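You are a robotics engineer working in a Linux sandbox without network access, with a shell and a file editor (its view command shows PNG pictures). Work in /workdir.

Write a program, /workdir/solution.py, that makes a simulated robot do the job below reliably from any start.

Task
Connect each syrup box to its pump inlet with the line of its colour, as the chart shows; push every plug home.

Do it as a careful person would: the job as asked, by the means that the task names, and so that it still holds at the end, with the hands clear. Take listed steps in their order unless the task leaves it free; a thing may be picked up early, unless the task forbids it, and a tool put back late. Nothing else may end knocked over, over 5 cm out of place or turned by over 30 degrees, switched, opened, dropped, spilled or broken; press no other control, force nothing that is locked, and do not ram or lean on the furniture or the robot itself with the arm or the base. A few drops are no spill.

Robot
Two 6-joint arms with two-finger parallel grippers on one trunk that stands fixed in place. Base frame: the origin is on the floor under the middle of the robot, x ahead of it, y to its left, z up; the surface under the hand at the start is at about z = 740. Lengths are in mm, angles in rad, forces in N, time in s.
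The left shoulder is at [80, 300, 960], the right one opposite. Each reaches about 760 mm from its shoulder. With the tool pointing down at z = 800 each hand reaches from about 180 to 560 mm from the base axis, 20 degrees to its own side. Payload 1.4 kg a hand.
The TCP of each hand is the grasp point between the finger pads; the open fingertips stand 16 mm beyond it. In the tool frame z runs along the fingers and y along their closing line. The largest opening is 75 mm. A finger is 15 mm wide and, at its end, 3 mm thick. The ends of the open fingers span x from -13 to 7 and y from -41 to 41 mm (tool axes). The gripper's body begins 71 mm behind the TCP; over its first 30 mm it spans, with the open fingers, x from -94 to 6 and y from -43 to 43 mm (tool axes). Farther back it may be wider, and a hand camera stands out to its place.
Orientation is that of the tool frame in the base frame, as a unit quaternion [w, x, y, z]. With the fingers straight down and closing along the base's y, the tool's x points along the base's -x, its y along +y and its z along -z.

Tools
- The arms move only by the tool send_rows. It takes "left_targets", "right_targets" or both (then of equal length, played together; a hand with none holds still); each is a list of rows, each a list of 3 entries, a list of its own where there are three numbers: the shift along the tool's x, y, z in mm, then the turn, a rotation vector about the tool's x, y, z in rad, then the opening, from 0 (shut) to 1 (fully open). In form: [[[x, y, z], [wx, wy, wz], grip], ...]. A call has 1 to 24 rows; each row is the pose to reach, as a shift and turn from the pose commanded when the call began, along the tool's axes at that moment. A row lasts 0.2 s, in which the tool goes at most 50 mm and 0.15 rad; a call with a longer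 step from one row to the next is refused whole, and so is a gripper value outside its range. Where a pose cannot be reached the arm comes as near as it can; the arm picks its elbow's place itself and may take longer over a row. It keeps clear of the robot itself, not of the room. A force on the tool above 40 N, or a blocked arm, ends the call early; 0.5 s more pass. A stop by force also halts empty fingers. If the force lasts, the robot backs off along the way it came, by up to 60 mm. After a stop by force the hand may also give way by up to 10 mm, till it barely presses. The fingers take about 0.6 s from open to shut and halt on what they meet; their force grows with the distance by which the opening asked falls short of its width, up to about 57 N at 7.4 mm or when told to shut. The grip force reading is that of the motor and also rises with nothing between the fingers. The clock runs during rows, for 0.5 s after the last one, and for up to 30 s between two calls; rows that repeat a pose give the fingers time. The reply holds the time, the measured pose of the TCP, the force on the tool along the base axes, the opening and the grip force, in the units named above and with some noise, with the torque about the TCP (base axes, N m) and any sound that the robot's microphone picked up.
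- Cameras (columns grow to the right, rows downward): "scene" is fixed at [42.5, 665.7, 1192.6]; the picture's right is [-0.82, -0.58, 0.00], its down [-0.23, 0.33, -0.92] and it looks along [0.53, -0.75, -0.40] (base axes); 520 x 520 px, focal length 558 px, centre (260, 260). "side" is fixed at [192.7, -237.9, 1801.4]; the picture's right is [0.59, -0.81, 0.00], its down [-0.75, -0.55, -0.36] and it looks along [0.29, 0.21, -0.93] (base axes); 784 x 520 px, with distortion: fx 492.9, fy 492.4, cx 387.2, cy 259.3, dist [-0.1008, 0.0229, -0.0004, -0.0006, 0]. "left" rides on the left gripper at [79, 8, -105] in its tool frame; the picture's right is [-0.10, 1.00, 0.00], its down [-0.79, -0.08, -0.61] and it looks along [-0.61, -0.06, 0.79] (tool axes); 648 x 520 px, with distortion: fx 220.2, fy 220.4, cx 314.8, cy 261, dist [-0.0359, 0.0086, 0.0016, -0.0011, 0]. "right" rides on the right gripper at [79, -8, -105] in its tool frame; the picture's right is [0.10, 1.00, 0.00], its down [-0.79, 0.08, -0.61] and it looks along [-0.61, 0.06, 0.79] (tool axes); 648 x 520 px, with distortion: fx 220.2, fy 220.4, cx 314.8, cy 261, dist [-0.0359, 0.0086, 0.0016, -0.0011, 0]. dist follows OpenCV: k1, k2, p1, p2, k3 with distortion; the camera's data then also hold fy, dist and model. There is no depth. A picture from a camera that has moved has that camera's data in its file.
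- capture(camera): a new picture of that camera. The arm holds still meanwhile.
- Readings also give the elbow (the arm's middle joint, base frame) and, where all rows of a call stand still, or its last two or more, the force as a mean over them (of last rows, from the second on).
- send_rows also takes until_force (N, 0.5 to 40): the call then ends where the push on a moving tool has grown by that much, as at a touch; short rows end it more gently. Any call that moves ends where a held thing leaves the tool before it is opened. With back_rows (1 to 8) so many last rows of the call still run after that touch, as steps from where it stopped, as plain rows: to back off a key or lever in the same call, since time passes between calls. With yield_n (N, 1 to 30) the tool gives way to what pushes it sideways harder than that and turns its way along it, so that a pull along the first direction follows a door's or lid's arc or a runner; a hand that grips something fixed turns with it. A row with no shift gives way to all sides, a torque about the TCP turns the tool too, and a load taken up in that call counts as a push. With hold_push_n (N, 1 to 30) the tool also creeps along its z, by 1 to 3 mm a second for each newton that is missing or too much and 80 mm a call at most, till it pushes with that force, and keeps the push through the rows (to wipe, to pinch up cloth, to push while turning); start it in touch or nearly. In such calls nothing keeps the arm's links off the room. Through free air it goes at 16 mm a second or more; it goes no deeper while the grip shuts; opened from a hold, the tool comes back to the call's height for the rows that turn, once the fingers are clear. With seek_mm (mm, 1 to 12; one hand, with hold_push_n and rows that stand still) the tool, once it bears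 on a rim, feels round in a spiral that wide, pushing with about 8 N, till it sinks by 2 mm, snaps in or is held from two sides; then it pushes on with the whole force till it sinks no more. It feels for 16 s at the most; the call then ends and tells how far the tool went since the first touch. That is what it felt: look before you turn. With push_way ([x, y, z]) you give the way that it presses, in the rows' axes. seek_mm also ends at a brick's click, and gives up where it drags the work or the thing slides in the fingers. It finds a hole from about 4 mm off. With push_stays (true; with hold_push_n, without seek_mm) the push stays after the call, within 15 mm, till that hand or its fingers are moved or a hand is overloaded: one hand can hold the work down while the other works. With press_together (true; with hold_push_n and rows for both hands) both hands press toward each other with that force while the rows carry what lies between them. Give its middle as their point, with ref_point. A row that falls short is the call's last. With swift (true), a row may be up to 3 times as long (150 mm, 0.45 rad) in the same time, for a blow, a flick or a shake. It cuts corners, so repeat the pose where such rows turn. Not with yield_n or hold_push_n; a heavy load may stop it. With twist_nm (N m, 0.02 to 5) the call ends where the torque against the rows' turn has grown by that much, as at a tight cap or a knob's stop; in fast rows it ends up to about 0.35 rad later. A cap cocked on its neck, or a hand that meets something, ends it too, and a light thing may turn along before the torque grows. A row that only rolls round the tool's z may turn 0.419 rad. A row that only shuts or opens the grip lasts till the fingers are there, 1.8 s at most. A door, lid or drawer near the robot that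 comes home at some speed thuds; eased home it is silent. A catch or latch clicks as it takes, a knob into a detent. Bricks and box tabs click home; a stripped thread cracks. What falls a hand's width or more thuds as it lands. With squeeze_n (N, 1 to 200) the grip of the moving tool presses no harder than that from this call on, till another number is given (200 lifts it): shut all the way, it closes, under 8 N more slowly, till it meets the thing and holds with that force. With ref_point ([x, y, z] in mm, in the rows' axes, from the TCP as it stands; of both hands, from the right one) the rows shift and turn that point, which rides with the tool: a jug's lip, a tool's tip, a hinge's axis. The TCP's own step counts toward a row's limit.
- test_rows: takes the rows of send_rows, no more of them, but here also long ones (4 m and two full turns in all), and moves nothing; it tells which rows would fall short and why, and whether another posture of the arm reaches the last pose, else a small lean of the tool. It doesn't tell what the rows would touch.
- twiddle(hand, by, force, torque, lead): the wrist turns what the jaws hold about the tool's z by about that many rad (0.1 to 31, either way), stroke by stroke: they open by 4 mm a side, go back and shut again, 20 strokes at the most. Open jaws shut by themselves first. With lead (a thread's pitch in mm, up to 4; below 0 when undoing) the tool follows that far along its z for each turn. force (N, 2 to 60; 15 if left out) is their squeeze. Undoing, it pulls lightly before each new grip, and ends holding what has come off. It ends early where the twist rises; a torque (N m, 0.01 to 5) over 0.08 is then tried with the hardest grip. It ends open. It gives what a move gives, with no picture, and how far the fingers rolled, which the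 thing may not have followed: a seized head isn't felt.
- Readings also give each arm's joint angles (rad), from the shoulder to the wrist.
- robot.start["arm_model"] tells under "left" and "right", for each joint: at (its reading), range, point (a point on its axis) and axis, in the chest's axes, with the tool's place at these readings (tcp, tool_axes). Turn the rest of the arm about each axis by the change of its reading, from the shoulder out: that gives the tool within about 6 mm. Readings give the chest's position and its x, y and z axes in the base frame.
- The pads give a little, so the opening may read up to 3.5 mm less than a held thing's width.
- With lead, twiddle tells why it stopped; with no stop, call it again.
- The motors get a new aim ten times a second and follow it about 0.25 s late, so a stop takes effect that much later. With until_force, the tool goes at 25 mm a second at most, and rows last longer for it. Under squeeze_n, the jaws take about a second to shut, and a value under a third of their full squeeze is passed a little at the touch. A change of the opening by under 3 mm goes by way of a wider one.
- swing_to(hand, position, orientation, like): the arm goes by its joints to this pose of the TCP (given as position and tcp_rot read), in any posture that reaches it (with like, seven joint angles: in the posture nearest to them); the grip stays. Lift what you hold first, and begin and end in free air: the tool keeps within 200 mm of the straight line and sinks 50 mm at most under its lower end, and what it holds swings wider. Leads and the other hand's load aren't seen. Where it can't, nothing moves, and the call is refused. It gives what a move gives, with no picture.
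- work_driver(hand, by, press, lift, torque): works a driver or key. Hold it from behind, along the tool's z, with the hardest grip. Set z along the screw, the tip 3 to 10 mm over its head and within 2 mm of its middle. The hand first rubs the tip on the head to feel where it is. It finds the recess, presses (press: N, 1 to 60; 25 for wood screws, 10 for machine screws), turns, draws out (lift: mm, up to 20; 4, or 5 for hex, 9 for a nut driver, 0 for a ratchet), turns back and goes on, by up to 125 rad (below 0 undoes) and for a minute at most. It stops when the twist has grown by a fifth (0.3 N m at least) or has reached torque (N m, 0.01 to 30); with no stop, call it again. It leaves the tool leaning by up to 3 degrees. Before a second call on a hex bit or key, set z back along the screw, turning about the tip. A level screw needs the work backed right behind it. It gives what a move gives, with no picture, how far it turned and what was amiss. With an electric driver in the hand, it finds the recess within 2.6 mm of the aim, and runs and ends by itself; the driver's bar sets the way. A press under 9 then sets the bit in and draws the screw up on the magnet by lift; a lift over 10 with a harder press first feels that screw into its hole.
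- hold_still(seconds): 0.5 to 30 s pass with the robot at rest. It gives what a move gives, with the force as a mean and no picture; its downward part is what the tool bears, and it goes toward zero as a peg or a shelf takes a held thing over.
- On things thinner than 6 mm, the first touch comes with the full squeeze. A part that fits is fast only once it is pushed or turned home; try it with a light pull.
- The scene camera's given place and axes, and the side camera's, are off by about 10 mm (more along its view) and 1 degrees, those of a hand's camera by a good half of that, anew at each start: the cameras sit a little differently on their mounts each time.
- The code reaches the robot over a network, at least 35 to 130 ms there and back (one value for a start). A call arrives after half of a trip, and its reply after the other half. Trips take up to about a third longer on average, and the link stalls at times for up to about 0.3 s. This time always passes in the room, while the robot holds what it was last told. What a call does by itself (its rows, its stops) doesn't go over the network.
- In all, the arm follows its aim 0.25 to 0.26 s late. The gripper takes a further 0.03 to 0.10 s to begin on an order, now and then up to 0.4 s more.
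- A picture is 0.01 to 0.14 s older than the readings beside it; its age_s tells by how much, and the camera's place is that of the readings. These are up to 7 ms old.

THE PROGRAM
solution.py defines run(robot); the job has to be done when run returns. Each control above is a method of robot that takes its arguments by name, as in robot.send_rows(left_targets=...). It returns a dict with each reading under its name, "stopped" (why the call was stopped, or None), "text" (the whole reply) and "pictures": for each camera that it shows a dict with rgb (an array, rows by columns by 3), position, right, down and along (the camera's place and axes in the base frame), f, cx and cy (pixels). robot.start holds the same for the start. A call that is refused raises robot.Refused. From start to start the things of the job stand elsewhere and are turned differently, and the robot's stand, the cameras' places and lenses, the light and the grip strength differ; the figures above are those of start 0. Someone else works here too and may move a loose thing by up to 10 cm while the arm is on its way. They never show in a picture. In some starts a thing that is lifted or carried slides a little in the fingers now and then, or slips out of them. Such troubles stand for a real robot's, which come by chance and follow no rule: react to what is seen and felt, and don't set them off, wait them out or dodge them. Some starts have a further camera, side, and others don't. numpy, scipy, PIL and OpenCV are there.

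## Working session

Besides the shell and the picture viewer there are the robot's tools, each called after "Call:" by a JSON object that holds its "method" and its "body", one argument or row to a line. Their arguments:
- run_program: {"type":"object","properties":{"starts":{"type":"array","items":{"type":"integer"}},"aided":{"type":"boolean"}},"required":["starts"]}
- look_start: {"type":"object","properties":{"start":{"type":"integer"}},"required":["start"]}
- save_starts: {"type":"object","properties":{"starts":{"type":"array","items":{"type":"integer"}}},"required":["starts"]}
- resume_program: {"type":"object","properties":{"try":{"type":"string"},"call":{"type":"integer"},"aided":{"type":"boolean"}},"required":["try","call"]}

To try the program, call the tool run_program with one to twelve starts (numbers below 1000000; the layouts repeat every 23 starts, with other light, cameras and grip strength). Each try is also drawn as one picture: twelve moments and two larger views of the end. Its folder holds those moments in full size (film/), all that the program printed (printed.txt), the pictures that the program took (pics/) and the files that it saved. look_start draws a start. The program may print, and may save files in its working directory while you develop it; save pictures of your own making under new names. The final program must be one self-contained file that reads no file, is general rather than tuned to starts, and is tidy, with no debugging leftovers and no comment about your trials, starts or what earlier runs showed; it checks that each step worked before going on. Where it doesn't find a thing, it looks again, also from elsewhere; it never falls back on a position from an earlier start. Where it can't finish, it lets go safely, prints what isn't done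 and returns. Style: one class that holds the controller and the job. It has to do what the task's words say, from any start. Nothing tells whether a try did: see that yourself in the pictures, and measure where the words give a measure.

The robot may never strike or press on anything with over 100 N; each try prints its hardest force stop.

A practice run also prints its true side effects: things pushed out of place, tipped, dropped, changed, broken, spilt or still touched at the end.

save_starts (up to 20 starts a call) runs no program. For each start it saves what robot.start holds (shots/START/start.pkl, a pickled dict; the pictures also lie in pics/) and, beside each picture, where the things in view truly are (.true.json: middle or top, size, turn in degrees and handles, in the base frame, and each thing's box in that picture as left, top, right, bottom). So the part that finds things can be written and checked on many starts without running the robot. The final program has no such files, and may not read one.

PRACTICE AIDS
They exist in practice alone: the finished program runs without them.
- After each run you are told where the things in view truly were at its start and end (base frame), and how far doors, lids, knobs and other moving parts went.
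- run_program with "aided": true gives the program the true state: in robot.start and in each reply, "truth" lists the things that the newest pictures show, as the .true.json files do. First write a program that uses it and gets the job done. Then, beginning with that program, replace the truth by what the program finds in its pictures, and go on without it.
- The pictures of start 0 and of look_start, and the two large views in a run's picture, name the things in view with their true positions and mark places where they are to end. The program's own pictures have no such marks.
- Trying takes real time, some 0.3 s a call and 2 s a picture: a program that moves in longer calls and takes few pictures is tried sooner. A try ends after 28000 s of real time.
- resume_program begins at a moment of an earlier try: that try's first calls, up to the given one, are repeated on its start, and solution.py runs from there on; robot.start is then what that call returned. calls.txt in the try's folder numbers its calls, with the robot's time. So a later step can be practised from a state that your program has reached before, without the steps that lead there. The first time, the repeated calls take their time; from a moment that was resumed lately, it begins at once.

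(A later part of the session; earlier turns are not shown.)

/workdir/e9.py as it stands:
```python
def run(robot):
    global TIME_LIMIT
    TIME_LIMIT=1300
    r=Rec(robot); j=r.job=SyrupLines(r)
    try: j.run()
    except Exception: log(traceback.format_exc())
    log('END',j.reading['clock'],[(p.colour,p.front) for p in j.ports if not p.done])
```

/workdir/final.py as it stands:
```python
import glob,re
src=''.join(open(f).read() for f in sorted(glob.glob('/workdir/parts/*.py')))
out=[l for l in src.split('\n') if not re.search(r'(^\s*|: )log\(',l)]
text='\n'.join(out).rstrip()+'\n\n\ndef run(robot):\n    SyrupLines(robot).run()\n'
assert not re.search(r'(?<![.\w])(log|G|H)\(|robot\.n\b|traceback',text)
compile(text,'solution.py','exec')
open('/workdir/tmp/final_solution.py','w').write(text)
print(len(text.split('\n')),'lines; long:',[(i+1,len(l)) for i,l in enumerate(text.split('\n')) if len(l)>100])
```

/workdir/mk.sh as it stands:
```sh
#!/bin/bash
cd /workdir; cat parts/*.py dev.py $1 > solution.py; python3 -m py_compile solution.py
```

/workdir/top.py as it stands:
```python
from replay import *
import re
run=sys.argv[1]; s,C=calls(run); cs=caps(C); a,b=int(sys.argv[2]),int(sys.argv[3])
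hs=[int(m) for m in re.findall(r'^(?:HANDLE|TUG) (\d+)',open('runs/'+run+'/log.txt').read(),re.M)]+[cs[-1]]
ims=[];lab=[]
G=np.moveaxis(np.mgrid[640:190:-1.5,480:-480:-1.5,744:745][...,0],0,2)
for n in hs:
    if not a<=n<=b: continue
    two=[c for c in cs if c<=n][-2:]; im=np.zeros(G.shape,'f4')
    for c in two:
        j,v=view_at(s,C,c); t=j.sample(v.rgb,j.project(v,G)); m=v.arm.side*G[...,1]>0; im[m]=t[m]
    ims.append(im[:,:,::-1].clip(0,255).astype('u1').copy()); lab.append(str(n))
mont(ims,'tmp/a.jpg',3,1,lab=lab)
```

Call:
{"method": "resume_program", "body": {
  "try": "024_start61",
  "call": 454
}}

```text
start 61: the program ran to its end; ended at 882 s after 133 calls; force stops 0; side effects: none; picture: runs/026_start61/film.png
truly, at the start (base frame, mm): red line middle [312.0, 140.0, 745.0]; red plug middle [303.0, 440.0, 749.0], turned 176.0 degrees; red plug middle [364.0, -156.0, 749.0], turned 7.0 degrees; yellow line middle [472.0, -41.0, 745.0]; yellow plug middle [468.0, 260.0, 749.0], turned 0.0 degrees; yellow plug middle [449.0, -340.0, 749.0], turned 171.0 degrees; blue line middle [354.0, 143.0, 744.0]; blue plug middle [395.0, 441.0, 749.0], turned -10.0 degrees; blue plug middle [294.0, -151.0, 749.0], turned 174.0 degrees; orange line middle [456.0, 95.0, 744.0]; orange plug middle [453.0, 397.0, 749.0], turned 180.0 degrees; orange plug middle [484.0, -205.0, 749.0], turned 4.0 degrees; green line middle [298.0, 45.0, 745.0]; green plug middle [278.0, 346.0, 749.0], turned 6.0 degrees; green plug middle [327.0, -255.0, 749.0], turned -178.0 degrees; syrup pump unit middle [570.0, 112.0, 800.0], turned -90.0 degrees
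truly, at the end (base frame, mm): red line middle [377.0, 211.0, 773.0]; red plug middle [483.0, 434.0, 785.0], turned 91.0 degrees; red plug middle [483.0, 112.0, 785.0], turned 90.0 degrees; yellow line middle [350.0, 150.0, 759.0]; yellow plug middle [483.0, 310.0, 785.0], turned 90.0 degrees; yellow plug middle [483.0, 66.0, 785.0], turned 92.0 degrees; blue line middle [365.0, 92.0, 766.0]; blue plug middle [483.0, 205.0, 785.0], turned -90.0 degrees; blue plug middle [483.0, -85.0, 785.0], turned -91.0 degrees; orange line middle [353.0, -27.0, 758.0]; orange plug middle [483.0, 158.0, 785.0], turned 90.0 degrees; orange plug middle [483.0, -210.0, 785.0], turned 91.0 degrees; green line middle [394.0, -100.0, 774.0]; green plug middle [483.0, 21.0, 785.0], turned -69.0 degrees; green plug middle [482.0, -339.0, 785.0], turned 88.0 degrees; ginger syrup box middle [570.0, -340.0, 807.0], turned -91.0 degrees
```

```bash
cd /workdir; python3 sm.py '026*'; grep "? green" runs/026_start61/log.txt; python3 top.py 026_start61 344 700
```

```text
== runs/026_start61 
 TUG 458 green [222. 168. 740.] (array([268., 94., 740.]), 'left', 0.0, 0) hose -6 0.82 width 4.2 [ 99.34 -110. 30. ] ;
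503 gre>B l 1 25 relay 3.5 L h16.0 w16.7 SD511[391,-200,749,-50,16] lag 14 ;
527 gre>B r 1 10 sk13 o35 relay 3.7 L w16.8 SD534[391,-260,749,-74,16] ;
545 gre>B r 1 42 0.0 L w16.3 |P558 .3 . .26! OK END 882.1 [] ;
   ? green green [380.  91. 749.] 29 0.75 ('right', 1, 42) lean0 sk0 o33 direct 2.5 3.7
   ? green green [313.  17. 749.] -135 1.2 ('left', 1, 25) lean0 sk0 o33 relay 3.5 0.5
   ? green green [ 384. -220.  749.] -116 1.35 ('right', 1, 10) lean0 sk13 o35 relay 3.7 7.7
   ? green green [ 383. -254.  749.] -60 1.45 ('right', 1, 42) lean0 sk0 o33 direct 0.0 4.4
```

View /workdir/tmp/a.jpg

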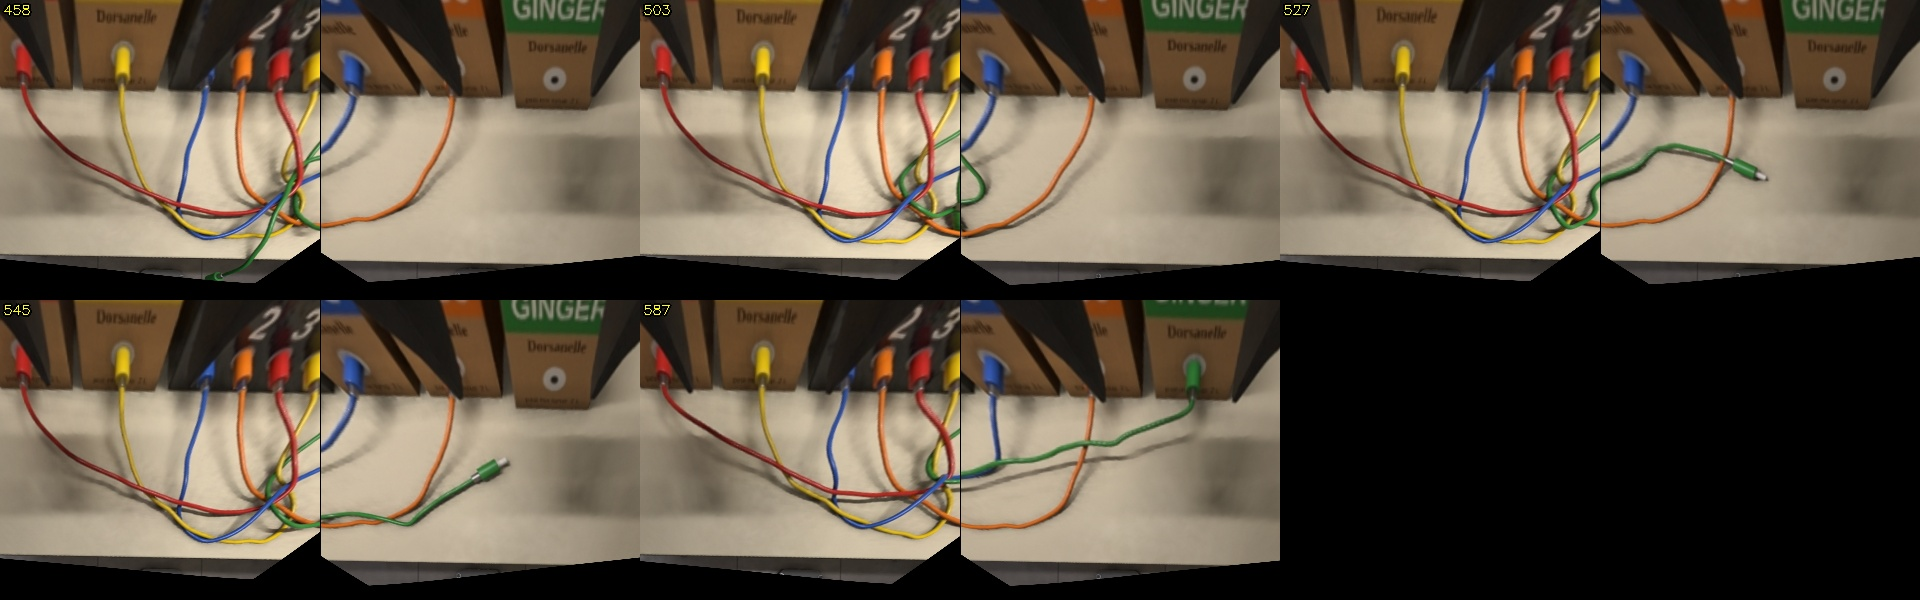

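```bash
cd /workdir && rm -rf tmp/parts027 && cp -r parts tmp/parts027 && sed -i 's/TIME_LIMIT=1300/TIME_LIMIT=1500/' e9.py && ./mk.sh e9.py && python3 final.py && df -h . | tail -1 && python3 -c "print([(2300+l+23*i) for i,l in enumerate([2,15,6,7,8,9,10,12,13,16,17,19])])"
```

```text
1693 lines; long: []
/dev/vda        252G  9.3G   72G  12% /
[2302, 2338, 2352, 2376, 2400, 2424, 2448, 2473, 2497, 2523, 2547, 2572]
```

Call:
{"method": "run_program", "body": {
  "starts": [2302,2338,2352,2376,2400,2424,2448,2473,2497,2523,2547,2572]
}}

```text
start 2302: the program ran to its end; ended at 871 s after 602 calls; force stops 3, the hardest at 40 N; side effects: none; picture: runs/027_start2302/film.png
truly, at the start (base frame, mm): red line middle [415.0, -122.0, 746.0]; red plug middle [417.0, 175.0, 749.0], turned -163.0 degrees; red plug middle [395.0, -420.0, 749.0], turned -1.0 degrees; yellow line middle [503.0, -36.0, 744.0]; yellow plug middle [497.0, 266.0, 749.0], turned 1.0 degrees; yellow plug middle [508.0, -338.0, 749.0], turned -180.0 degrees; blue line middle [335.0, -65.0, 744.0]; blue plug middle [336.0, 237.0, 749.0], turned 7.0 degrees; blue plug middle [335.0, -367.0, 749.0], turned 2.0 degrees; orange line middle [443.0, 65.0, 744.0]; orange plug middle [447.0, 368.0, 749.0], turned -1.0 degrees; orange plug middle [435.0, -236.0, 749.0], turned 171.0 degrees; green line middle [408.0, -94.0, 744.0]; green plug middle [372.0, 204.0, 749.0], turned 1.0 degrees; green plug middle [441.0, -391.0, 749.0], turned 7.0 degrees; tonic syrup box middle [620.0, -185.0, 807.0], turned -90.0 degrees
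truly, at the end (base frame, mm): red line middle [436.0, 111.0, 762.0]; red plug middle [529.0, 337.0, 785.0], turned -85.0 degrees; red plug middle [533.0, 12.0, 785.0], turned 90.0 degrees; yellow line middle [407.0, 40.0, 761.0]; yellow plug middle [533.0, 210.0, 785.0], turned 90.0 degrees; yellow plug middle [533.0, -34.0, 785.0], turned 92.0 degrees; blue line middle [389.0, -46.0, 758.0]; blue plug middle [533.0, 104.0, 785.0], turned -85.0 degrees; blue plug middle [533.0, -185.0, 785.0], turned -91.0 degrees; orange line middle [427.0, -94.0, 759.0]; orange plug middle [533.0, 58.0, 785.0], turned 89.0 degrees; orange plug middle [530.0, -310.0, 784.0], turned -91.0 degrees; green line middle [437.0, -201.0, 771.0]; green plug middle [533.0, -79.0, 785.0], turned -83.0 degrees; green plug middle [526.0, -426.0, 785.0], turned -100.0 degrees; cola syrup box middle [617.0, 344.0, 807.0], turned -86.0 degrees
Not done: orange line not home in the orange socket

start 2338: the program ran to its end; ended at 689 s after 444 calls; force stops 0; side effects: none; picture: runs/027_start2338/film.png
truly, at the start (base frame, mm): red line middle [312.0, 140.0, 745.0]; red plug middle [303.0, 440.0, 749.0], turned 176.0 degrees; red plug middle [364.0, -156.0, 749.0], turned 7.0 degrees; yellow line middle [472.0, -41.0, 745.0]; yellow plug middle [468.0, 260.0, 749.0], turned 0.0 degrees; yellow plug middle [449.0, -340.0, 749.0], turned 171.0 degrees; blue line middle [354.0, 143.0, 744.0]; blue plug middle [395.0, 441.0, 749.0], turned -10.0 degrees; blue plug middle [294.0, -151.0, 749.0], turned 174.0 degrees; orange line middle [456.0, 95.0, 744.0]; orange plug middle [453.0, 397.0, 749.0], turned 180.0 degrees; orange plug middle [484.0, -205.0,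 749.0], turned 4.0 degrees; green line middle [298.0, 45.0, 745.0]; green plug middle [278.0, 346.0, 749.0], turned 6.0 degrees; green plug middle [327.0, -255.0, 749.0], turned -178.0 degrees; syrup pump unit middle [570.0, 112.0, 800.0], turned -90.0 degrees
truly, at the end (base frame, mm): red line middle [381.0, 212.0, 769.0]; red plug middle [483.0, 435.0, 785.0], turned -92.0 degrees; red plug middle [483.0, 112.0, 785.0], turned 90.0 degrees; yellow line middle [353.0, 137.0, 760.0]; yellow plug middle [483.0, 310.0, 785.0], turned -90.0 degrees; yellow plug middle [483.0, 66.0, 785.0], turned 91.0 degrees; blue line middle [342.0, 62.0, 762.0]; blue plug middle [483.0, 204.0, 785.0], turned -90.0 degrees; blue plug middle [483.0, -85.0, 785.0], turned 94.0 degrees; orange line middle [356.0, -16.0, 757.0]; orange plug middle [483.0, 158.0, 785.0], turned 89.0 degrees; orange plug middle [483.0, -210.0, 785.0], turned 90.0 degrees; green line middle [377.0, -115.0, 765.0]; green plug middle [483.0, 20.0, 785.0], turned -78.0 degrees; green plug middle [483.0, -341.0, 785.0], turned 106.0 degrees; ginger syrup box middle [571.0, -342.0, 807.0], turned -90.0 degrees
Every plug snapped home.

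start 2352: the program ran to its end; ended at 611 s after 422 calls; force stops 0; side effects: none; picture: runs/027_start2352/film.png
truly, at the start (base frame, mm): red line middle [368.0, -71.0, 744.0]; red plug middle [368.0, 231.0, 749.0], turned 180.0 degrees; red plug middle [369.0, -373.0, 749.0], turned 1.0 degrees; yellow line middle [453.0, 20.0, 744.0]; yellow plug middle [459.0, 322.0, 749.0], turned -1.0 degrees; yellow plug middle [444.0, -282.0, 749.0], turned 178.0 degrees; blue line middle [282.0, -110.0, 744.0]; blue plug middle [292.0, 192.0, 749.0], turned 6.0 degrees; blue plug middle [273.0, -412.0, 749.0], turned 1.0 degrees; orange line middle [397.0, 20.0, 744.0]; orange plug middle [398.0, 322.0, 749.0], turned 0.0 degrees; orange plug middle [394.0, -282.0, 749.0], turned 179.0 degrees; green line middle [316.0, 31.0, 744.0]; green plug middle [318.0, 333.0, 749.0], turned 179.0 degrees; green plug middle [316.0, -271.0, 749.0], turned 0.0 degrees; tonic syrup box middle [570.0, -135.0, 807.0], turned -90.0 degrees
truly, at the end (base frame, mm): red line middle [388.0, 156.0, 766.0]; red plug middle [483.0, 384.0, 785.0], turned 90.0 degrees; red plug middle [483.0, 62.0, 785.0], turned 90.0 degrees; yellow line middle [367.0, 120.0, 758.0]; yellow plug middle [483.0, 260.0, 785.0], turned 91.0 degrees; yellow plug middle [483.0, 16.0, 785.0], turned -121.0 degrees; blue line middle [339.0, 9.0, 758.0]; blue plug middle [483.0, 154.0, 785.0], turned 88.0 degrees; blue plug middle [483.0, -135.0, 785.0], turned -91.0 degrees; orange line middle [389.0, -28.0, 762.0]; orange plug middle [483.0, 108.0, 785.0], turned -90.0 degrees; orange plug middle [483.0, -260.0, 785.0], turned -87.0 degrees; green line middle [369.0, -171.0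, 763.0]; green plug middle [483.0, -29.0, 785.0], turned 87.0 degrees; green plug middle [483.0, -385.0, 785.0], turned 90.0 degrees; mango syrup box middle [571.0, -260.0, 807.0], turned -90.0 degrees
Every plug snapped home.

start 2376: the program ran to its end; ended at 569 s after 388 calls; force stops 0; side effects: none; picture: runs/027_start2376/film.png
truly, at the start (base frame, mm): red line middle [367.0, 85.0, 744.0]; red plug middle [368.0, 387.0, 749.0], turned 179.0 degrees; red plug middle [368.0, -217.0, 749.0], turned 1.0 degrees; yellow line middle [450.0, 209.0, 744.0]; yellow plug middle [465.0, 511.0, 749.0], turned -2.0 degrees; yellow plug middle [434.0, -92.0, 749.0], turned 177.0 degrees; blue line middle [293.0, 26.0, 744.0]; blue plug middle [274.0, 328.0, 749.0], turned 9.0 degrees; blue plug middle [313.0, -275.0, 749.0], turned 5.0 degrees; orange line middle [407.0, 110.0, 744.0]; orange plug middle [403.0, 412.0, 749.0], turned 1.0 degrees; orange plug middle [407.0, -192.0, 749.0], turned 180.0 degrees; green line middle [304.0, 147.0, 744.0]; green plug middle [288.0, 449.0, 749.0], turned -177.0 degrees; green plug middle [321.0, -155.0, 749.0], turned 4.0 degrees; ginger syrup box middle [561.0, -299.0, 807.0], turned -100.0 degrees
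truly, at the end (base frame, mm): red line middle [373.0, 268.0, 764.0]; red plug middle [483.0, 485.0, 785.0], turned -90.0 degrees; red plug middle [483.0, 162.0, 785.0], turned 91.0 degrees; yellow line middle [365.0, 189.0, 759.0]; yellow plug middle [483.0, 360.0, 785.0], turned -72.0 degrees; yellow plug middle [483.0, 116.0, 785.0], turned -90.0 degrees; blue line middle [340.0, 95.0, 760.0]; blue plug middle [483.0, 254.0, 785.0], turned -86.0 degrees; blue plug middle [483.0, -35.0, 785.0], turned -94.0 degrees; orange line middle [363.0, 47.0, 757.0]; orange plug middle [483.0, 209.0, 785.0], turned 79.0 degrees; orange plug middle [483.0, -160.0, 785.0], turned -98.0 degrees; green line middle [381.0, -48.0, 769.0]; green plug middle [483.0, 71.0, 785.0], turned 89.0 degrees; green plug middle [476.0, -285.0, 785.0], turned -117.0 degrees; ginger syrup box middle [563.0, -299.0, 807.0], turned -100.0 degrees
Every plug snapped home.

start 2400: the program ran to its end; ended at 663 s after 451 calls; force stops 0; side effects: none; picture: runs/027_start2400/film.png
truly, at the start (base frame, mm): red line middle [367.0, -115.0, 744.0]; red plug middle [368.0, 187.0, 749.0], turned 179.0 degrees; red plug middle [368.0, -417.0, 749.0], turned 1.0 degrees; yellow line middle [442.0, -127.0, 744.0]; yellow plug middle [440.0, 175.0, 749.0], turned 1.0 degrees; yellow plug middle [443.0, -429.0, 749.0], turned 180.0 degrees; blue line middle [276.0, -128.0, 744.0]; blue plug middle [282.0, 174.0, 749.0], turned 6.0 degrees; blue plug middle [270.0, -430.0, 749.0], turned 1.0 degrees; orange line middle [420.0, 16.0, 744.0]; orange plug middle [423.0, 318.0, 749.0], turned 0.0 degrees; orange plug middle [414.0, -286.0, 749.0], turned 179.0 degrees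; green line middle [318.0, -103.0, 744.0]; green plug middle [320.0, 199.0, 749.0], turned 179.0 degrees; green plug middle [317.0, -405.0, 749.0], turned 0.0 degrees; tonic syrup box middle [570.0, -235.0, 807.0], turned -90.0 degrees
truly, at the end (base frame, mm): red line middle [389.0, 57.0, 764.0]; red plug middle [483.0, 284.0, 784.0], turned -89.0 degrees; red plug middle [483.0, -38.0, 785.0], turned 90.0 degrees; yellow line middle [358.0, -10.0, 759.0]; yellow plug middle [483.0, 160.0, 784.0], turned 84.0 degrees; yellow plug middle [483.0, -84.0, 785.0], turned 115.0 degrees; blue line middle [339.0, -93.0, 757.0]; blue plug middle [483.0, 54.0, 785.0], turned -73.0 degrees; blue plug middle [483.0, -235.0, 785.0], turned -90.0 degrees; orange line middle [383.0, -136.0, 761.0]; orange plug middle [483.0, 8.0, 785.0], turned 89.0 degrees; orange plug middle [483.0, -360.0, 785.0], turned -90.0 degrees; green line middle [362.0, -274.0, 761.0]; green plug middle [483.0, -130.0, 785.0], turned 87.0 degrees; green plug middle [478.0, -480.0, 785.0], turned 89.0 degrees; cola syrup box middle [571.0, 285.0, 807.0], turned -90.0 degrees
Every plug snapped home.

start 2424: the program ran to its end; ended at 655 s after 436 calls; force stops 1, the hardest at 40 N; side effects: none; picture: runs/027_start2424/film.png
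truly, at the start (base frame, mm): red line middle [455.0, -146.0, 744.0]; red plug middle [410.0, 152.0, 749.0], turned -173.0 degrees; red plug middle [498.0, -444.0, 749.0], turned 5.0 degrees; yellow line middle [479.0, -93.0, 747.0]; yellow plug middle [521.0, 207.0, 749.0], turned -12.0 degrees; yellow plug middle [453.0, -393.0, 749.0], turned 171.0 degrees; blue line middle [334.0, -20.0, 744.0]; blue plug middle [345.0, 281.0, 749.0], turned 5.0 degrees; blue plug middle [323.0, -322.0, 749.0], turned 0.0 degrees; orange line middle [490.0, 37.0, 744.0]; orange plug middle [460.0, 338.0, 749.0], turned 5.0 degrees; orange plug middle [517.0, -263.0, 749.0], turned -175.0 degrees; green line middle [366.0, -118.0, 744.0]; green plug middle [367.0, 185.0, 749.0], turned 179.0 degrees; green plug middle [367.0, -419.0, 749.0], turned 1.0 degrees; tonic syrup box middle [620.0, -185.0, 807.0], turned -90.0 degrees
truly, at the end (base frame, mm): red line middle [454.0, 97.0, 769.0]; red plug middle [525.0, 336.0, 785.0], turned 105.0 degrees; red plug middle [533.0, 12.0, 785.0], turned 90.0 degrees; yellow line middle [444.0, 21.0, 765.0]; yellow plug middle [533.0, 209.0, 785.0], turned -102.0 degrees; yellow plug middle [533.0, -34.0, 785.0], turned 90.0 degrees; blue line middle [389.0, -42.0, 758.0]; blue plug middle [533.0, 104.0, 785.0], turned -86.0 degrees; blue plug middle [533.0, -185.0, 785.0], turned -92.0 degrees; orange line middle [447.0, -76.0, 765.0]; orange plug middle [533.0, 58.0, 785.0], turned 90.0 degrees; orange plug middle [533.0, -310.0, 785.0], turned -92.0 degrees; green line middle [414.0, -228.0, 760.0]; green plug middle [533.0, -80.0, 785.0], turned 87.0 degrees; green plug middle [533.0, -435.0, 785.0], turned 90.0 degrees; cola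 syrup box middle [610.0, 358.0, 807.0], turned -76.0 degrees
Every plug snapped home.

start 2448: the program ran to its end; ended at 660 s after 453 calls; force stops 1, the hardest at 40 N; side effects: none; picture: runs/027_start2448/film.png
truly, at the start (base frame, mm): red line middle [366.0, -116.0, 746.0]; red plug middle [368.0, 186.0, 749.0], turned 179.0 degrees; red plug middle [368.0, -417.0, 749.0], turned 1.0 degrees; yellow line middle [454.0, -116.0, 744.0]; yellow plug middle [452.0, 186.0, 749.0], turned 1.0 degrees; yellow plug middle [453.0, -418.0, 749.0], turned 180.0 degrees; blue line middle [282.0, -171.0, 744.0]; blue plug middle [289.0, 131.0, 749.0], turned 6.0 degrees; blue plug middle [274.0, -473.0, 749.0], turned 1.0 degrees; orange line middle [412.0, -64.0, 744.0]; orange plug middle [413.0, 238.0, 749.0], turned 0.0 degrees; orange plug middle [409.0, -366.0, 749.0], turned 179.0 degrees; green line middle [381.0, -211.0, 744.0]; green plug middle [333.0, 86.0, 749.0], turned -172.0 degrees; green plug middle [417.0, -509.0, 749.0], turned 9.0 degrees; cola syrup box middle [548.0, 289.0, 807.0], turned -91.0 degrees
truly, at the end (base frame, mm): red line middle [386.0, 63.0, 762.0]; red plug middle [480.0, 289.0, 785.0], turned -89.0 degrees; red plug middle [483.0, -38.0, 785.0], turned 90.0 degrees; yellow line middle [357.0, -17.0, 760.0]; yellow plug middle [483.0, 160.0, 785.0], turned 88.0 degrees; yellow plug middle [483.0, -84.0, 785.0], turned 101.0 degrees; blue line middle [340.0, -96.0, 757.0]; blue plug middle [483.0, 54.0, 785.0], turned -83.0 degrees; blue plug middle [483.0, -235.0, 785.0], turned 91.0 degrees; orange line middle [372.0, -144.0, 757.0]; orange plug middle [483.0, 8.0, 785.0], turned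 -90.0 degrees; orange plug middle [483.0, -360.0, 785.0], turned 97.0 degrees; green line middle [368.0, -276.0, 761.0]; green plug middle [483.0, -129.0, 785.0], turned -71.0 degrees; green plug middle [483.0, -485.0, 785.0], turned -94.0 degrees; mango syrup box middle [571.0, -360.0, 807.0], turned -90.0 degrees
Every plug snapped home.

start 2473: the program ran to its end; ended at 623 s after 404 calls; force stops 0; side effects: none; picture: runs/027_start2473/film.png
truly, at the start (base frame, mm): red line middle [400.0, 6.0, 744.0]; red plug middle [442.0, 304.0, 749.0], turned 172.0 degrees; red plug middle [361.0, -292.0, 749.0], turned -6.0 degrees; yellow line middle [458.0, -188.0, 744.0]; yellow plug middle [454.0, 114.0, 749.0], turned 1.0 degrees; yellow plug middle [461.0, -490.0, 749.0], turned -180.0 degrees; blue line middle [298.0, -193.0, 744.0]; blue plug middle [301.0, 109.0, 749.0], turned 10.0 degrees; blue plug middle [296.0, -495.0, 749.0], turned 3.0 degrees; orange line middle [400.0, -94.0, 745.0]; orange plug middle [384.0, 199.0, 749.0], turned -15.0 degrees; orange plug middle [396.0, -387.0, 749.0], turned 152.0 degrees; green line middle [329.0, -106.0, 744.0]; green plug middle [343.0, 196.0, 749.0], turned 177.0 degrees; green plug middle [315.0, -408.0, 749.0], turned -2.0 degrees; cola syrup box middle [558.0, 293.0, 807.0], turned -87.0 degrees
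truly, at the end (base frame, mm): red line middle [388.0, 60.0, 763.0]; red plug middle [481.0, 289.0, 785.0], turned -86.0 degrees; red plug middle [483.0, -38.0, 785.0], turned -90.0 degrees; yellow line middle [358.0, 1.0, 762.0]; yellow plug middle [483.0, 160.0, 785.0], turned -90.0 degrees; yellow plug middle [483.0, -84.0, 785.0], turned 92.0 degrees; blue line middle [340.0, -100.0, 757.0]; blue plug middle [483.0, 54.0, 785.0], turned -78.0 degrees; blue plug middle [483.0, -235.0, 785.0], turned -92.0 degrees; orange line middle [382.0, -130.0, 762.0]; orange plug middle [483.0, 8.0, 785.0], turned -89.0 degrees; orange plug middle [483.0, -360.0, 785.0], turned -92.0 degrees; green line middle [351.0, -302.0, 760.0]; green plug middle [483.0, -130.0, 785.0], turned 87.0 degrees; green plug middle [483.0, -485.0, 785.0], turned 92.0 degrees; cola syrup box middle [569.0, 294.0, 807.0], turned -87.0 degrees
Every plug snapped home.

start 2497: the program ran to its end; ended at 655 s after 454 calls; force stops 1, the hardest at 40 N; side effects: none; picture: runs/027_start2497/film.png
truly, at the start (base frame, mm): red line middle [367.0, -65.0, 744.0]; red plug middle [368.0, 237.0, 749.0], turned 179.0 degrees; red plug middle [368.0, -367.0, 749.0], turned 1.0 degrees; yellow line middle [460.0, -113.0, 744.0]; yellow plug middle [457.0, 190.0, 749.0], turned 1.0 degrees; yellow plug middle [461.0, -414.0, 749.0], turned 180.0 degrees; blue line middle [295.0, -65.0, 744.0]; blue plug middle [295.0, 237.0, 749.0], turned 6.0 degrees; blue plug middle [295.0, -367.0, 749.0], turned 2.0 degrees; orange line middle [427.0, 29.0, 744.0]; orange plug middle [452.0, 330.0, 749.0], turned -5.0 degrees; orange plug middle [399.0, -271.0, 749.0], turned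 174.0 degrees; green line middle [326.0, 33.0, 744.0]; green plug middle [327.0, 336.0, 749.0], turned 179.0 degrees; green plug middle [327.0, -268.0, 749.0], turned 1.0 degrees; tonic syrup box middle [570.0, -185.0, 807.0], turned -90.0 degrees
truly, at the end (base frame, mm): red line middle [390.0, 108.0, 766.0]; red plug middle [483.0, 335.0, 785.0], turned -91.0 degrees; red plug middle [483.0, 12.0, 785.0], turned -89.0 degrees; yellow line middle [357.0, 39.0, 759.0]; yellow plug middle [483.0, 210.0, 785.0], turned -41.0 degrees; yellow plug middle [483.0, -34.0, 785.0], turned 92.0 degrees; blue line middle [339.0, -45.0, 757.0]; blue plug middle [483.0, 104.0, 785.0], turned -87.0 degrees; blue plug middle [483.0, -185.0, 785.0], turned -108.0 degrees; orange line middle [382.0, -87.0, 761.0]; orange plug middle [483.0, 58.0, 785.0], turned 89.0 degrees; orange plug middle [483.0, -310.0, 785.0], turned -90.0 degrees; green line middle [366.0, -223.0, 765.0]; green plug middle [483.0, -80.0, 785.0], turned 89.0 degrees; green plug middle [483.0, -436.0, 785.0], turned -87.0 degrees; mango syrup box middle [571.0, -310.0, 807.0], turned -90.0 degrees
Every plug snapped home.

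start 2523: the program ran to its end; ended at 712 s after 479 calls; force stops 0; side effects: none; picture: runs/027_start2523/film.png
truly, at the start (base frame, mm): red line middle [419.0, 33.0, 745.0]; red plug middle [482.0, 325.0, 749.0], turned 160.0 degrees; red plug middle [418.0, -267.0, 749.0], turned 1.0 degrees; yellow line middle [495.0, 92.0, 744.0]; yellow plug middle [498.0, 394.0, 749.0], turned 3.0 degrees; yellow plug middle [490.0, -210.0, 749.0], turned 179.0 degrees; blue line middle [345.0, 66.0, 744.0]; blue plug middle [345.0, 368.0, 749.0], turned 8.0 degrees; blue plug middle [346.0, -236.0, 749.0], turned 3.0 degrees; orange line middle [438.0, 161.0, 744.0]; orange plug middle [405.0, 461.0, 749.0], turned 4.0 degrees; orange plug middle [443.0, -139.0, 749.0], turned 170.0 degrees; green line middle [382.0, 65.0, 744.0]; green plug middle [382.0, 367.0, 749.0], turned 179.0 degrees; green plug middle [382.0, -237.0, 749.0], turned 1.0 degrees; ginger syrup box middle [602.0, -341.0, 807.0], turned -91.0 degrees
truly, at the end (base frame, mm): red line middle [450.0, 207.0, 762.0]; red plug middle [532.0, 438.0, 785.0], turned -89.0 degrees; red plug middle [532.0, 112.0, 785.0], turned 90.0 degrees; yellow line middle [410.0, 127.0, 761.0]; yellow plug middle [533.0, 310.0, 785.0], turned -99.0 degrees; yellow plug middle [533.0, 66.0, 785.0], turned 92.0 degrees; blue line middle [389.0, 53.0, 758.0]; blue plug middle [533.0, 205.0, 785.0], turned -87.0 degrees; blue plug middle [533.0, -85.0, 785.0], turned -90.0 degrees; orange line middle [425.0, 12.0, 762.0]; orange plug middle [533.0, 159.0, 785.0], turned -90.0 degrees; orange plug middle [533.0, -210.0, 785.0], turned 90.0 degrees; green line middle [415.0, -130.0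, 760.0]; green plug middle [533.0, 21.0, 785.0], turned 87.0 degrees; green plug middle [532.0, -340.0, 785.0], turned 91.0 degrees; lemon syrup box middle [621.0, 310.0, 807.0], turned -90.0 degrees
Every plug snapped home.

start 2547: the program ran to its end; ended at 582 s after 388 calls; force stops 0; side effects: none; picture: runs/027_start2547/film.png
truly, at the start (base frame, mm): red line middle [417.0, 35.0, 744.0]; red plug middle [419.0, 337.0, 749.0], turned 179.0 degrees; red plug middle [418.0, -267.0, 749.0], turned 1.0 degrees; yellow line middle [488.0, 40.0, 744.0]; yellow plug middle [487.0, 342.0, 749.0], turned 1.0 degrees; yellow plug middle [487.0, -262.0, 749.0], turned 179.0 degrees; blue line middle [329.0, 4.0, 744.0]; blue plug middle [321.0, 306.0, 749.0], turned 9.0 degrees; blue plug middle [338.0, -298.0, 749.0], turned 4.0 degrees; orange line middle [456.0, 123.0, 744.0]; orange plug middle [443.0, 425.0, 749.0], turned 3.0 degrees; orange plug middle [465.0, -179.0, 749.0], turned -178.0 degrees; green line middle [373.0, 112.0, 744.0]; green plug middle [356.0, 414.0, 749.0], turned -177.0 degrees; green plug middle [390.0, -189.0, 749.0], turned 4.0 degrees; tonic syrup box middle [620.0, -85.0, 807.0], turned -90.0 degrees
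truly, at the end (base frame, mm): red line middle [419.0, 221.0, 762.0]; red plug middle [528.0, 433.0, 784.0], turned 73.0 degrees; red plug middle [533.0, 112.0, 785.0], turned 93.0 degrees; yellow line middle [412.0, 128.0, 761.0]; yellow plug middle [533.0, 310.0, 785.0], turned 90.0 degrees; yellow plug middle [533.0, 66.0, 785.0], turned -127.0 degrees; blue line middle [389.0, 52.0, 758.0]; blue plug middle [533.0, 204.0, 785.0], turned -89.0 degrees; blue plug middle [533.0, -85.0, 785.0], turned -95.0 degrees; orange line middle [423.0, 8.0, 758.0]; orange plug middle [533.0, 158.0, 785.0], turned -90.0 degrees; orange plug middle [533.0, -210.0, 785.0], turned -91.0 degrees; green line middle [436.0, -102.0, 771.0]; green plug middle [533.0, 20.0, 785.0], turned 89.0 degrees; green plug middle [528.0, -340.0, 784.0], turned 122.0 degrees; ginger syrup box middle [616.0, -348.0, 807.0], turned -95.0 degrees
Every plug snapped home.

start 2572: the program ran to its end; ended at 1480 s after 936 calls; force stops 0; side effects: none; picture: runs/027_start2572/film.png
truly, at the start (base frame, mm): red line middle [465.0, -194.0, 744.0]; red plug middle [420.0, 105.0, 749.0], turned -172.0 degrees; red plug middle [512.0, -492.0, 749.0], turned 9.0 degrees; yellow line middle [479.0, -64.0, 745.0]; yellow plug middle [486.0, 237.0, 749.0], turned -10.0 degrees; yellow plug middle [518.0, -363.0, 749.0], turned -166.0 degrees; blue line middle [345.0, -65.0, 744.0]; blue plug middle [345.0, 237.0, 749.0], turned 6.0 degrees; blue plug middle [345.0, -367.0, 749.0], turned 2.0 degrees; orange line middle [491.0, 10.0, 744.0]; orange plug middle [471.0, 310.0, 749.0], turned -5.0 degrees; orange plug middle [517.0, -290.0, 749.0], turned -177.0 degrees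; green line middle [399.0, -48.0, 744.0]; green plug middle [408.0, 254.0, 749.0], turned 178.0 degrees; green plug middle [391.0, -350.0, 749.0], turned -1.0 degrees; ginger syrup box middle [620.0, -435.0, 807.0], turned -90.0 degrees
truly, at the end (base frame, mm): red line middle [433.0, -44.0, 755.0]; red plug middle [526.0, 79.0, 749.0], turned 175.0 degrees; red plug middle [532.0, 12.0, 785.0], turned 91.0 degrees; yellow line middle [464.0, 23.0, 759.0]; yellow plug middle [533.0, 213.0, 785.0], turned 91.0 degrees; yellow plug middle [533.0, -34.0, 785.0], turned 91.0 degrees; blue line middle [391.0, -45.0, 756.0]; blue plug middle [532.0, 104.0, 785.0], turned -79.0 degrees; blue plug middle [533.0, -185.0, 785.0], turned -92.0 degrees; orange line middle [448.0, -75.0, 758.0]; orange plug middle [532.0, 58.0, 785.0], turned 89.0 degrees; orange plug middle [533.0, -310.0, 785.0], turned -90.0 degrees; green line middle [402.0, -256.0, 758.0]; green plug middle [533.0, -80.0, 785.0], turned 88.0 degrees; green plug middle [533.0, -435.0, 785.0], turned -100.0 degrees; ginger syrup box middle [621.0, -435.0, 807.0], turned -90.0 degrees
Not done: red line not home in the red socket
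```

```bash
cd /workdir; python3 sm.py '027*'
```

```text
== runs/027_start2302  blu>P yel>P
99 gre>P l 1 42 sk-13 o35 0.4 L w16.5 |P114 . .3 .3 .2 .3 .16! OK ; red>P ora>P blu>B yel>B red>B gre>B
375 ora>B r 1 25 sk26 o39 relay 3.9 L w16.5 SD382[422,-380,749,-82,16] ;
393 ora>B r 1 42 0.0 L-none(395) w16.4 lag 14 |P406 a-13,-5 a-10,-1 H(0,0,4) .3 .3 .3 .3 .3 .3 .3 .3 .3 .3 INSERT FAILED 473 SD473[483,-360,749,-44,16] ;
485 ora>B r 1 42 0.0 L w16.7 |P496 . <F40> .7 pull5 INSERT FAILED 522 ;
527 ora>B push_home at 0.9166666666666666 [-3.57 0.27 -1.05] <F40> ;
552 ora>B push_home at 0.9166666666666666 [-3.7 0.16 -1.19] <F40> ;
577 ora>B push_home at 0.9375 [-5.37 -0.27 -0.69] END 871.2 [('orange', 'orange')] ;

== runs/027_start2338  gre>P ora>P
99 yel>P r 1 42 lean20 sk13 o35 1.1 L w16.9 |P118 H(0,-3,0) .13! OK ;
140 yel>B l 1 -5 lean-20 relay 4.3 L w16.6 SD147[352,360,749,79,16] ; blu>P red>P
237 blu>B l 1 42 0.9 L h10.0 w16.6^ |P252 H(0,5,-2) . .3 .10 pull5 INSERT FAILED 278 ;
283 blu>B push_home at 0.8333333333333334 [-0.04 0.78 -2.44] ; ora>B gre>B yel>B
411 red>B l 1 42 0.0 L w16.4 |P424 .14! OK END 689.2 [] ;

== runs/027_start2352  blu>P gre>P yel>P red>P ora>P blu>B gre>B
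276 yel>B l 1 42 lean-20 sk-26 o39 1.5 L w16.2 |P289 .3 . .3 .3 .3 .3 .15! OK ; red>B
386 ora>B r 1 42 0.0 L w16.7 |P399 .12! OK END 611.3 [] ;

== runs/027_start2376  gre>P blu>P yel>P ora>P
172 red>P l 1 42 0.9 L w16.2 lag 15 |P191 .12! OK ;
211 yel>B l 1 42 lean-20 0.7 L w16.4 |P223 H(0,-3,0) .3 .13! OK ; blu>B red>B ora>B
351 gre>B r 1 42 0.0 L w16.6 |P363 .3 .13! OK END 568.8 [] ;

== runs/027_start2400 
31 blu>P r 1 42 0.9 L w16.1 lag 14 |P46 .3 .16! OK ; yel>P gre>P red>P ora>P blu>B ora>B
307 yel>B l 1 42 lean-20 sk-13 o35 1.1 L w17.0 |P318 H(6,3,0) . .3 . .3 .14! OK ; gre>B
388 red>B l 1 42 sk-13 o35 0.4 L w16.5 |P401 .2 . .3 .0 .0 .14! OK END 662.9 [] ;

== runs/027_start2424  blu>P gre>P red>P yel>P
177 yel>B l 1 42 lean-10 sk-26 o39 1.2 L h18.0 w16.2 |P189 H(0,-5,0) .12! OK ;
210 red>B l -1 25 relay 4.0 L w16.3 SD217[433,280,749,89,16] ; blu>B ora>P
301 ora>B r 1 42 lean20 sk13 o35 1.1 L w16.6 |P315 .4 . .3 .3 .3 .3 .15! OK ;
367 gre>B r 1 42 0.0 L <F40> w16.2 |P382 .15! OK ;
402 red>B l 1 42 sk-26 o39 0.9 L h23.0 w16.5 |P414 .20! OK END 655.1 [] ;

== runs/027_start2448  blu>P yel>P ora>P red>P
174 gre>P r 1 42 0.0 L h13.0 w16.3^ |P188 H(0,0,4) .3 .3 .8 pull6 INSERT FAILED 224 ;
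229 gre>P push_home at 0.9166666666666666 [-8.39 0.57 0.5 ] ; blu>B ora>B gre>B red>B
381 yel>B l 1 42 lean-20 sk-26 o39 1.5 L w7.9 PICK FAILED TUG 394 yellow [493.48 265.09 748.73] (array([466., 112., 740.]), 'left', 0.0, 0.3) hose 0 0.85 <F40> width 4.2 [-137.96 -58.96 28. ] ;
419 yel>B l 1 42 lean-10 sk-13 o35 0.8 L w16.2 |P432 .13! OK END 659.7 [] ;

== runs/027_start2473  yel>P blu>P ora>P red>P gre>P blu>B
242 yel>B l 1 -5 sk-13 o35 relay 4.0 L h15.0 w16.4 SD249[393,300,749,67,16] ; yel>B red>B ora>B
373 gre>B r 1 42 0.0 L w16.1 |P385 .14! OK END 622.9 [] ;

== runs/027_start2497  blu>P
62 yel>P r 1 42 lean20 0.7 L w16.4 |P79 H(0,-3,0) .13! OK ; ora>P
135 gre>P l 1 42 0.0 L w16.5 |P154 .3 .3 .3 .3 .3 .15! OK ; red>P blu>B ora>B
319 gre>B r 1 42 lean-20 sk26 o39 1.5 L w16.6 |P334 .13! OK TUG 355 yellow [477.63 295.51 749.01] (array([462., 228., 740.]), 'left', 0.0, 0.3) hose 1 0.94 <F40> width 4.3 [-121.48 0. 28. ] ; yel>B
419 red>B l 1 42 sk-26 o39 0.9 L w16.2 |P432 .12! OK END 654.9 [] ;

== runs/027_start2523  blu>P
67 gre>P l 1 42 0.0 L w16.7 |P82 .3 .3 .3 .3 .3 .15! OK ;
133 yel>P r 1 42 lean10 sk13 o35 0.8 L w16.7 |P149 H(0,-5,0) . . .15! OK ; ora>P red>P blu>B
284 gre>B r 1 42 0.0 L w16.9 |P296 .3 .4 .4 . .32! OK TUG 333 yellow [513.33 445.8 748.99] (array([502., 386., 740.]), 'left', 0.0, 0.3) hose 0 0.94 width 3.9 [-97.46 0. 28. ] ;
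352 ora>B l 1 25 relay 3.5 L w16.8 SD360[456,-120,749,-49,16] lag 15 lag 12 ; ora>B red>B
443 yel>B l 1 42 0.0 L w16.3 |P457 .14! OK END 711.8 [] ;

== runs/027_start2547  blu>P
64 gre>P l 1 42 0.0 L w16.3 |P80 unseen83 .15! OK ; yel>P ora>P red>P blu>B yel>B ora>B red>B
348 gre>B r 1 42 0.0 L w16.2 |P361 .4 .24! OK END 581.5 [] ;

== runs/027_start2572  blu>P red>P ora>P yel>P gre>P blu>B yel>B ora>B
322 red>B l 1 42 lean10 sk13 o35 0.8 L-none(325) h10.0 w0.2^ PICK FAILED ; gre>B
371 red>B r 1 25 relay 3.5 L-none(374) h13.0 w16.1^ SD379[444,140,749,53,16] lag 22 lag 31 held back 382 31 ;
390 red>B r 1 25 relay 3.5 L h10.0 w0.0^ PICK FAILED ;
404 red>B l 1 25 sk-26 o39 relay 3.9 L h10.0 <#410 ~ heard: thud> w4.2^ PICK FAILED ;
417 red>B l -1 25 relay 4.0 L h10.0 w0.0^ PICK FAILED ;
430 red>B l 1 10 sk-26 o39 relay 4.2 L h10.0 w10.5^ PICK FAILED TUG 443 red [460.92 71.6 748.96] (array([432., 14., 740.]), 'left', 0.0, 0) hose -21 0.56 ;
454 red>B r -1 -5 lean20 relay 5.8 L h10.0 w16.2^ SD462[384,140,749,120,16] lag 14 lag 25 lag 37 held back 465 37 ;
473 red>B r 1 25 relay 3.5 L h21.0 w0.1 PICK FAILED TUG 487 red [462.3 86.14 748.87] (array([412., -2., 740.]), 'left', 0.0, 0) hose -12 0.73 width 3.8 [-62.05 -54.68 28. ] held back [-24.82 -21.87 23.2 ] [15.96 4.09 -1.15] ;
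503 red>B r 1 25 relay 6.0 L h21.0 w4.2 PICK FAILED TUG 530 red [ 348. -126. 740.] (array([ 408., -132., 740.]), 'right', 0.0, 0) hose 1 0.86 TUG 549 red [ 348. -122. 740.] (array([364., -42., 740.]), 'right', 0.0, 0) hose 7 0.78 width 4.2 [76.63 0. 28. ] TUG 575 red [ 348. -122. 740.] (array([350., -66., 740.]), 'right', 0.0, 0) hose 3 0.84 width 4.4 [76.53 0. 28. ] TUG 601 red [ 356. -126. 740.] (array([388., -52., 740.]), 'right', 0.0, 0) hose 20 0.72 width 4.3 [68.52 0. 28. ] TUG 619 red [476.15 82.13 748.9 ] (array([434., -14., 740.]), 'left', 0.0, 0) hose 1 0.91 width 4.4 [-51.6 0. 28. ] held back [-34.4 0. 25.33] [17.77 -3.85 0.69] ;
636 red>B l 1 42 lean-10 sk-26 o39 3.7 L w2.5 PICK FAILED TUG 649 red [455.5 101.1 748.91] (array([392., -18., 740.]), 'left', 0.0, 0) hose -18 0.73 width 3.1 [-47.36 -55.62 28. ] held back [-35.52 -41.71 26. ] [19.1 11.32 -2.12] ;
666 red>B l 1 -5 relay 3.6 L-none(668) h10.0 w2.7^ PICK FAILED TUG 679 red [ 352. -122. 740.] (array([408., -68., 740.]), 'right', 0.0, 0) hose 0 0.0 TUG 686 red [548.6 74.26 748.98] (array([436., 12., 740.]), 'left', 0.0, 0) hose -11 0.83 width 3.9 [-89.13 0. 28. ] held back [-35.65 0. 23.2 ] [20.61 -7.17 1.51] TUG 702 red [546.1 67.13 748.94] (array([412., -2., 740.]), 'left', 0.0, 0) hose -21 0.31 TUG 709 red [545.76 66.92 748.89] (array([436., -40., 740.]), 'left', 0.0, 0) hose 0 0.0 TUG 716 red [ 354. -122. 740.] (array([352., -70., 740.]), 'right', 0.0, 0) hose 4 0.77 width 4.1 [70.62 0. 28. ] TUG 734 red [539.54 70.24 748.86] (array([388., -10., 740.]), 'left', 0.0, 0) hose -18 0.68 width 3.1 [-43.93 -33.44 28. ] held back [-43.93 -33.44 28. ] [27.85 7.03 -1.99] TUG 751 red [540.84 71.24 748.86] (array([434., 14., 740.]), 'left', 0.0, 0) hose -15 0.74 width 3.9 [-88.75 0. 28. ] held back [-35.5 0. 23.2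] [19.75 -6.58 3.4 ] TUG 767 red [540.36 70.36 748.88] (array([410., -66., 740.]), 'left', 0.4, 0) hose 0 0.0 TUG 775 red [541.03 71.98 748.86] (array([370., -32., 740.]), 'left', 0.0, 0) hose -14 0.77 width 4.1 [-25.71 -34.56 28. ] held back [-25.71 -34.56 28. ] [15.53 2.41 2.05] TUG 804 red [ 358. -134. 740.] (array([ 434., -132., 740.]), 'right', 0.0, 0) hose 2 0.86 width 4.4 [51.94 0. 28. ] held back [34.63 0. 25.33] [-16.18 0.53 -1.86] TUG 819 red [534.97 59.49 748.99] (array([430., -40., 740.]), 'left', 0.0, 0) hose 21 0.26 TUG 839 red [ 362. -136. 740.] (array([ 408., -146., 740.]), 'right', 0.0, 0) hose 0 0.84 width 3.8 [62.67 0. 28. ] held back [62.67 0. 28. ] [-16.33 -0.56 -1.31] TUG 864 red [ 406. -160. 740.] (array([ 452., -158., 740.]), 'right', 0.4, 0) hose -4 0.79 width 3.8 [31.8 -2.45 28. ] TUG 888 red [ 428. -170. 740.] (array([406., -94., 740.]), 'right', 0.0, 0) hose 0 0.76 width 4.4 [-20.14 57.63 28. ] TUG 914 red [ 384. -144. 740.] (array([ 372., -100., 740.]), 'right', 0.0, 0) hose 4 0.83 width 4.0 [19.65 56.32 28. ] END 1479.9 [('red', 'red')] ;
```

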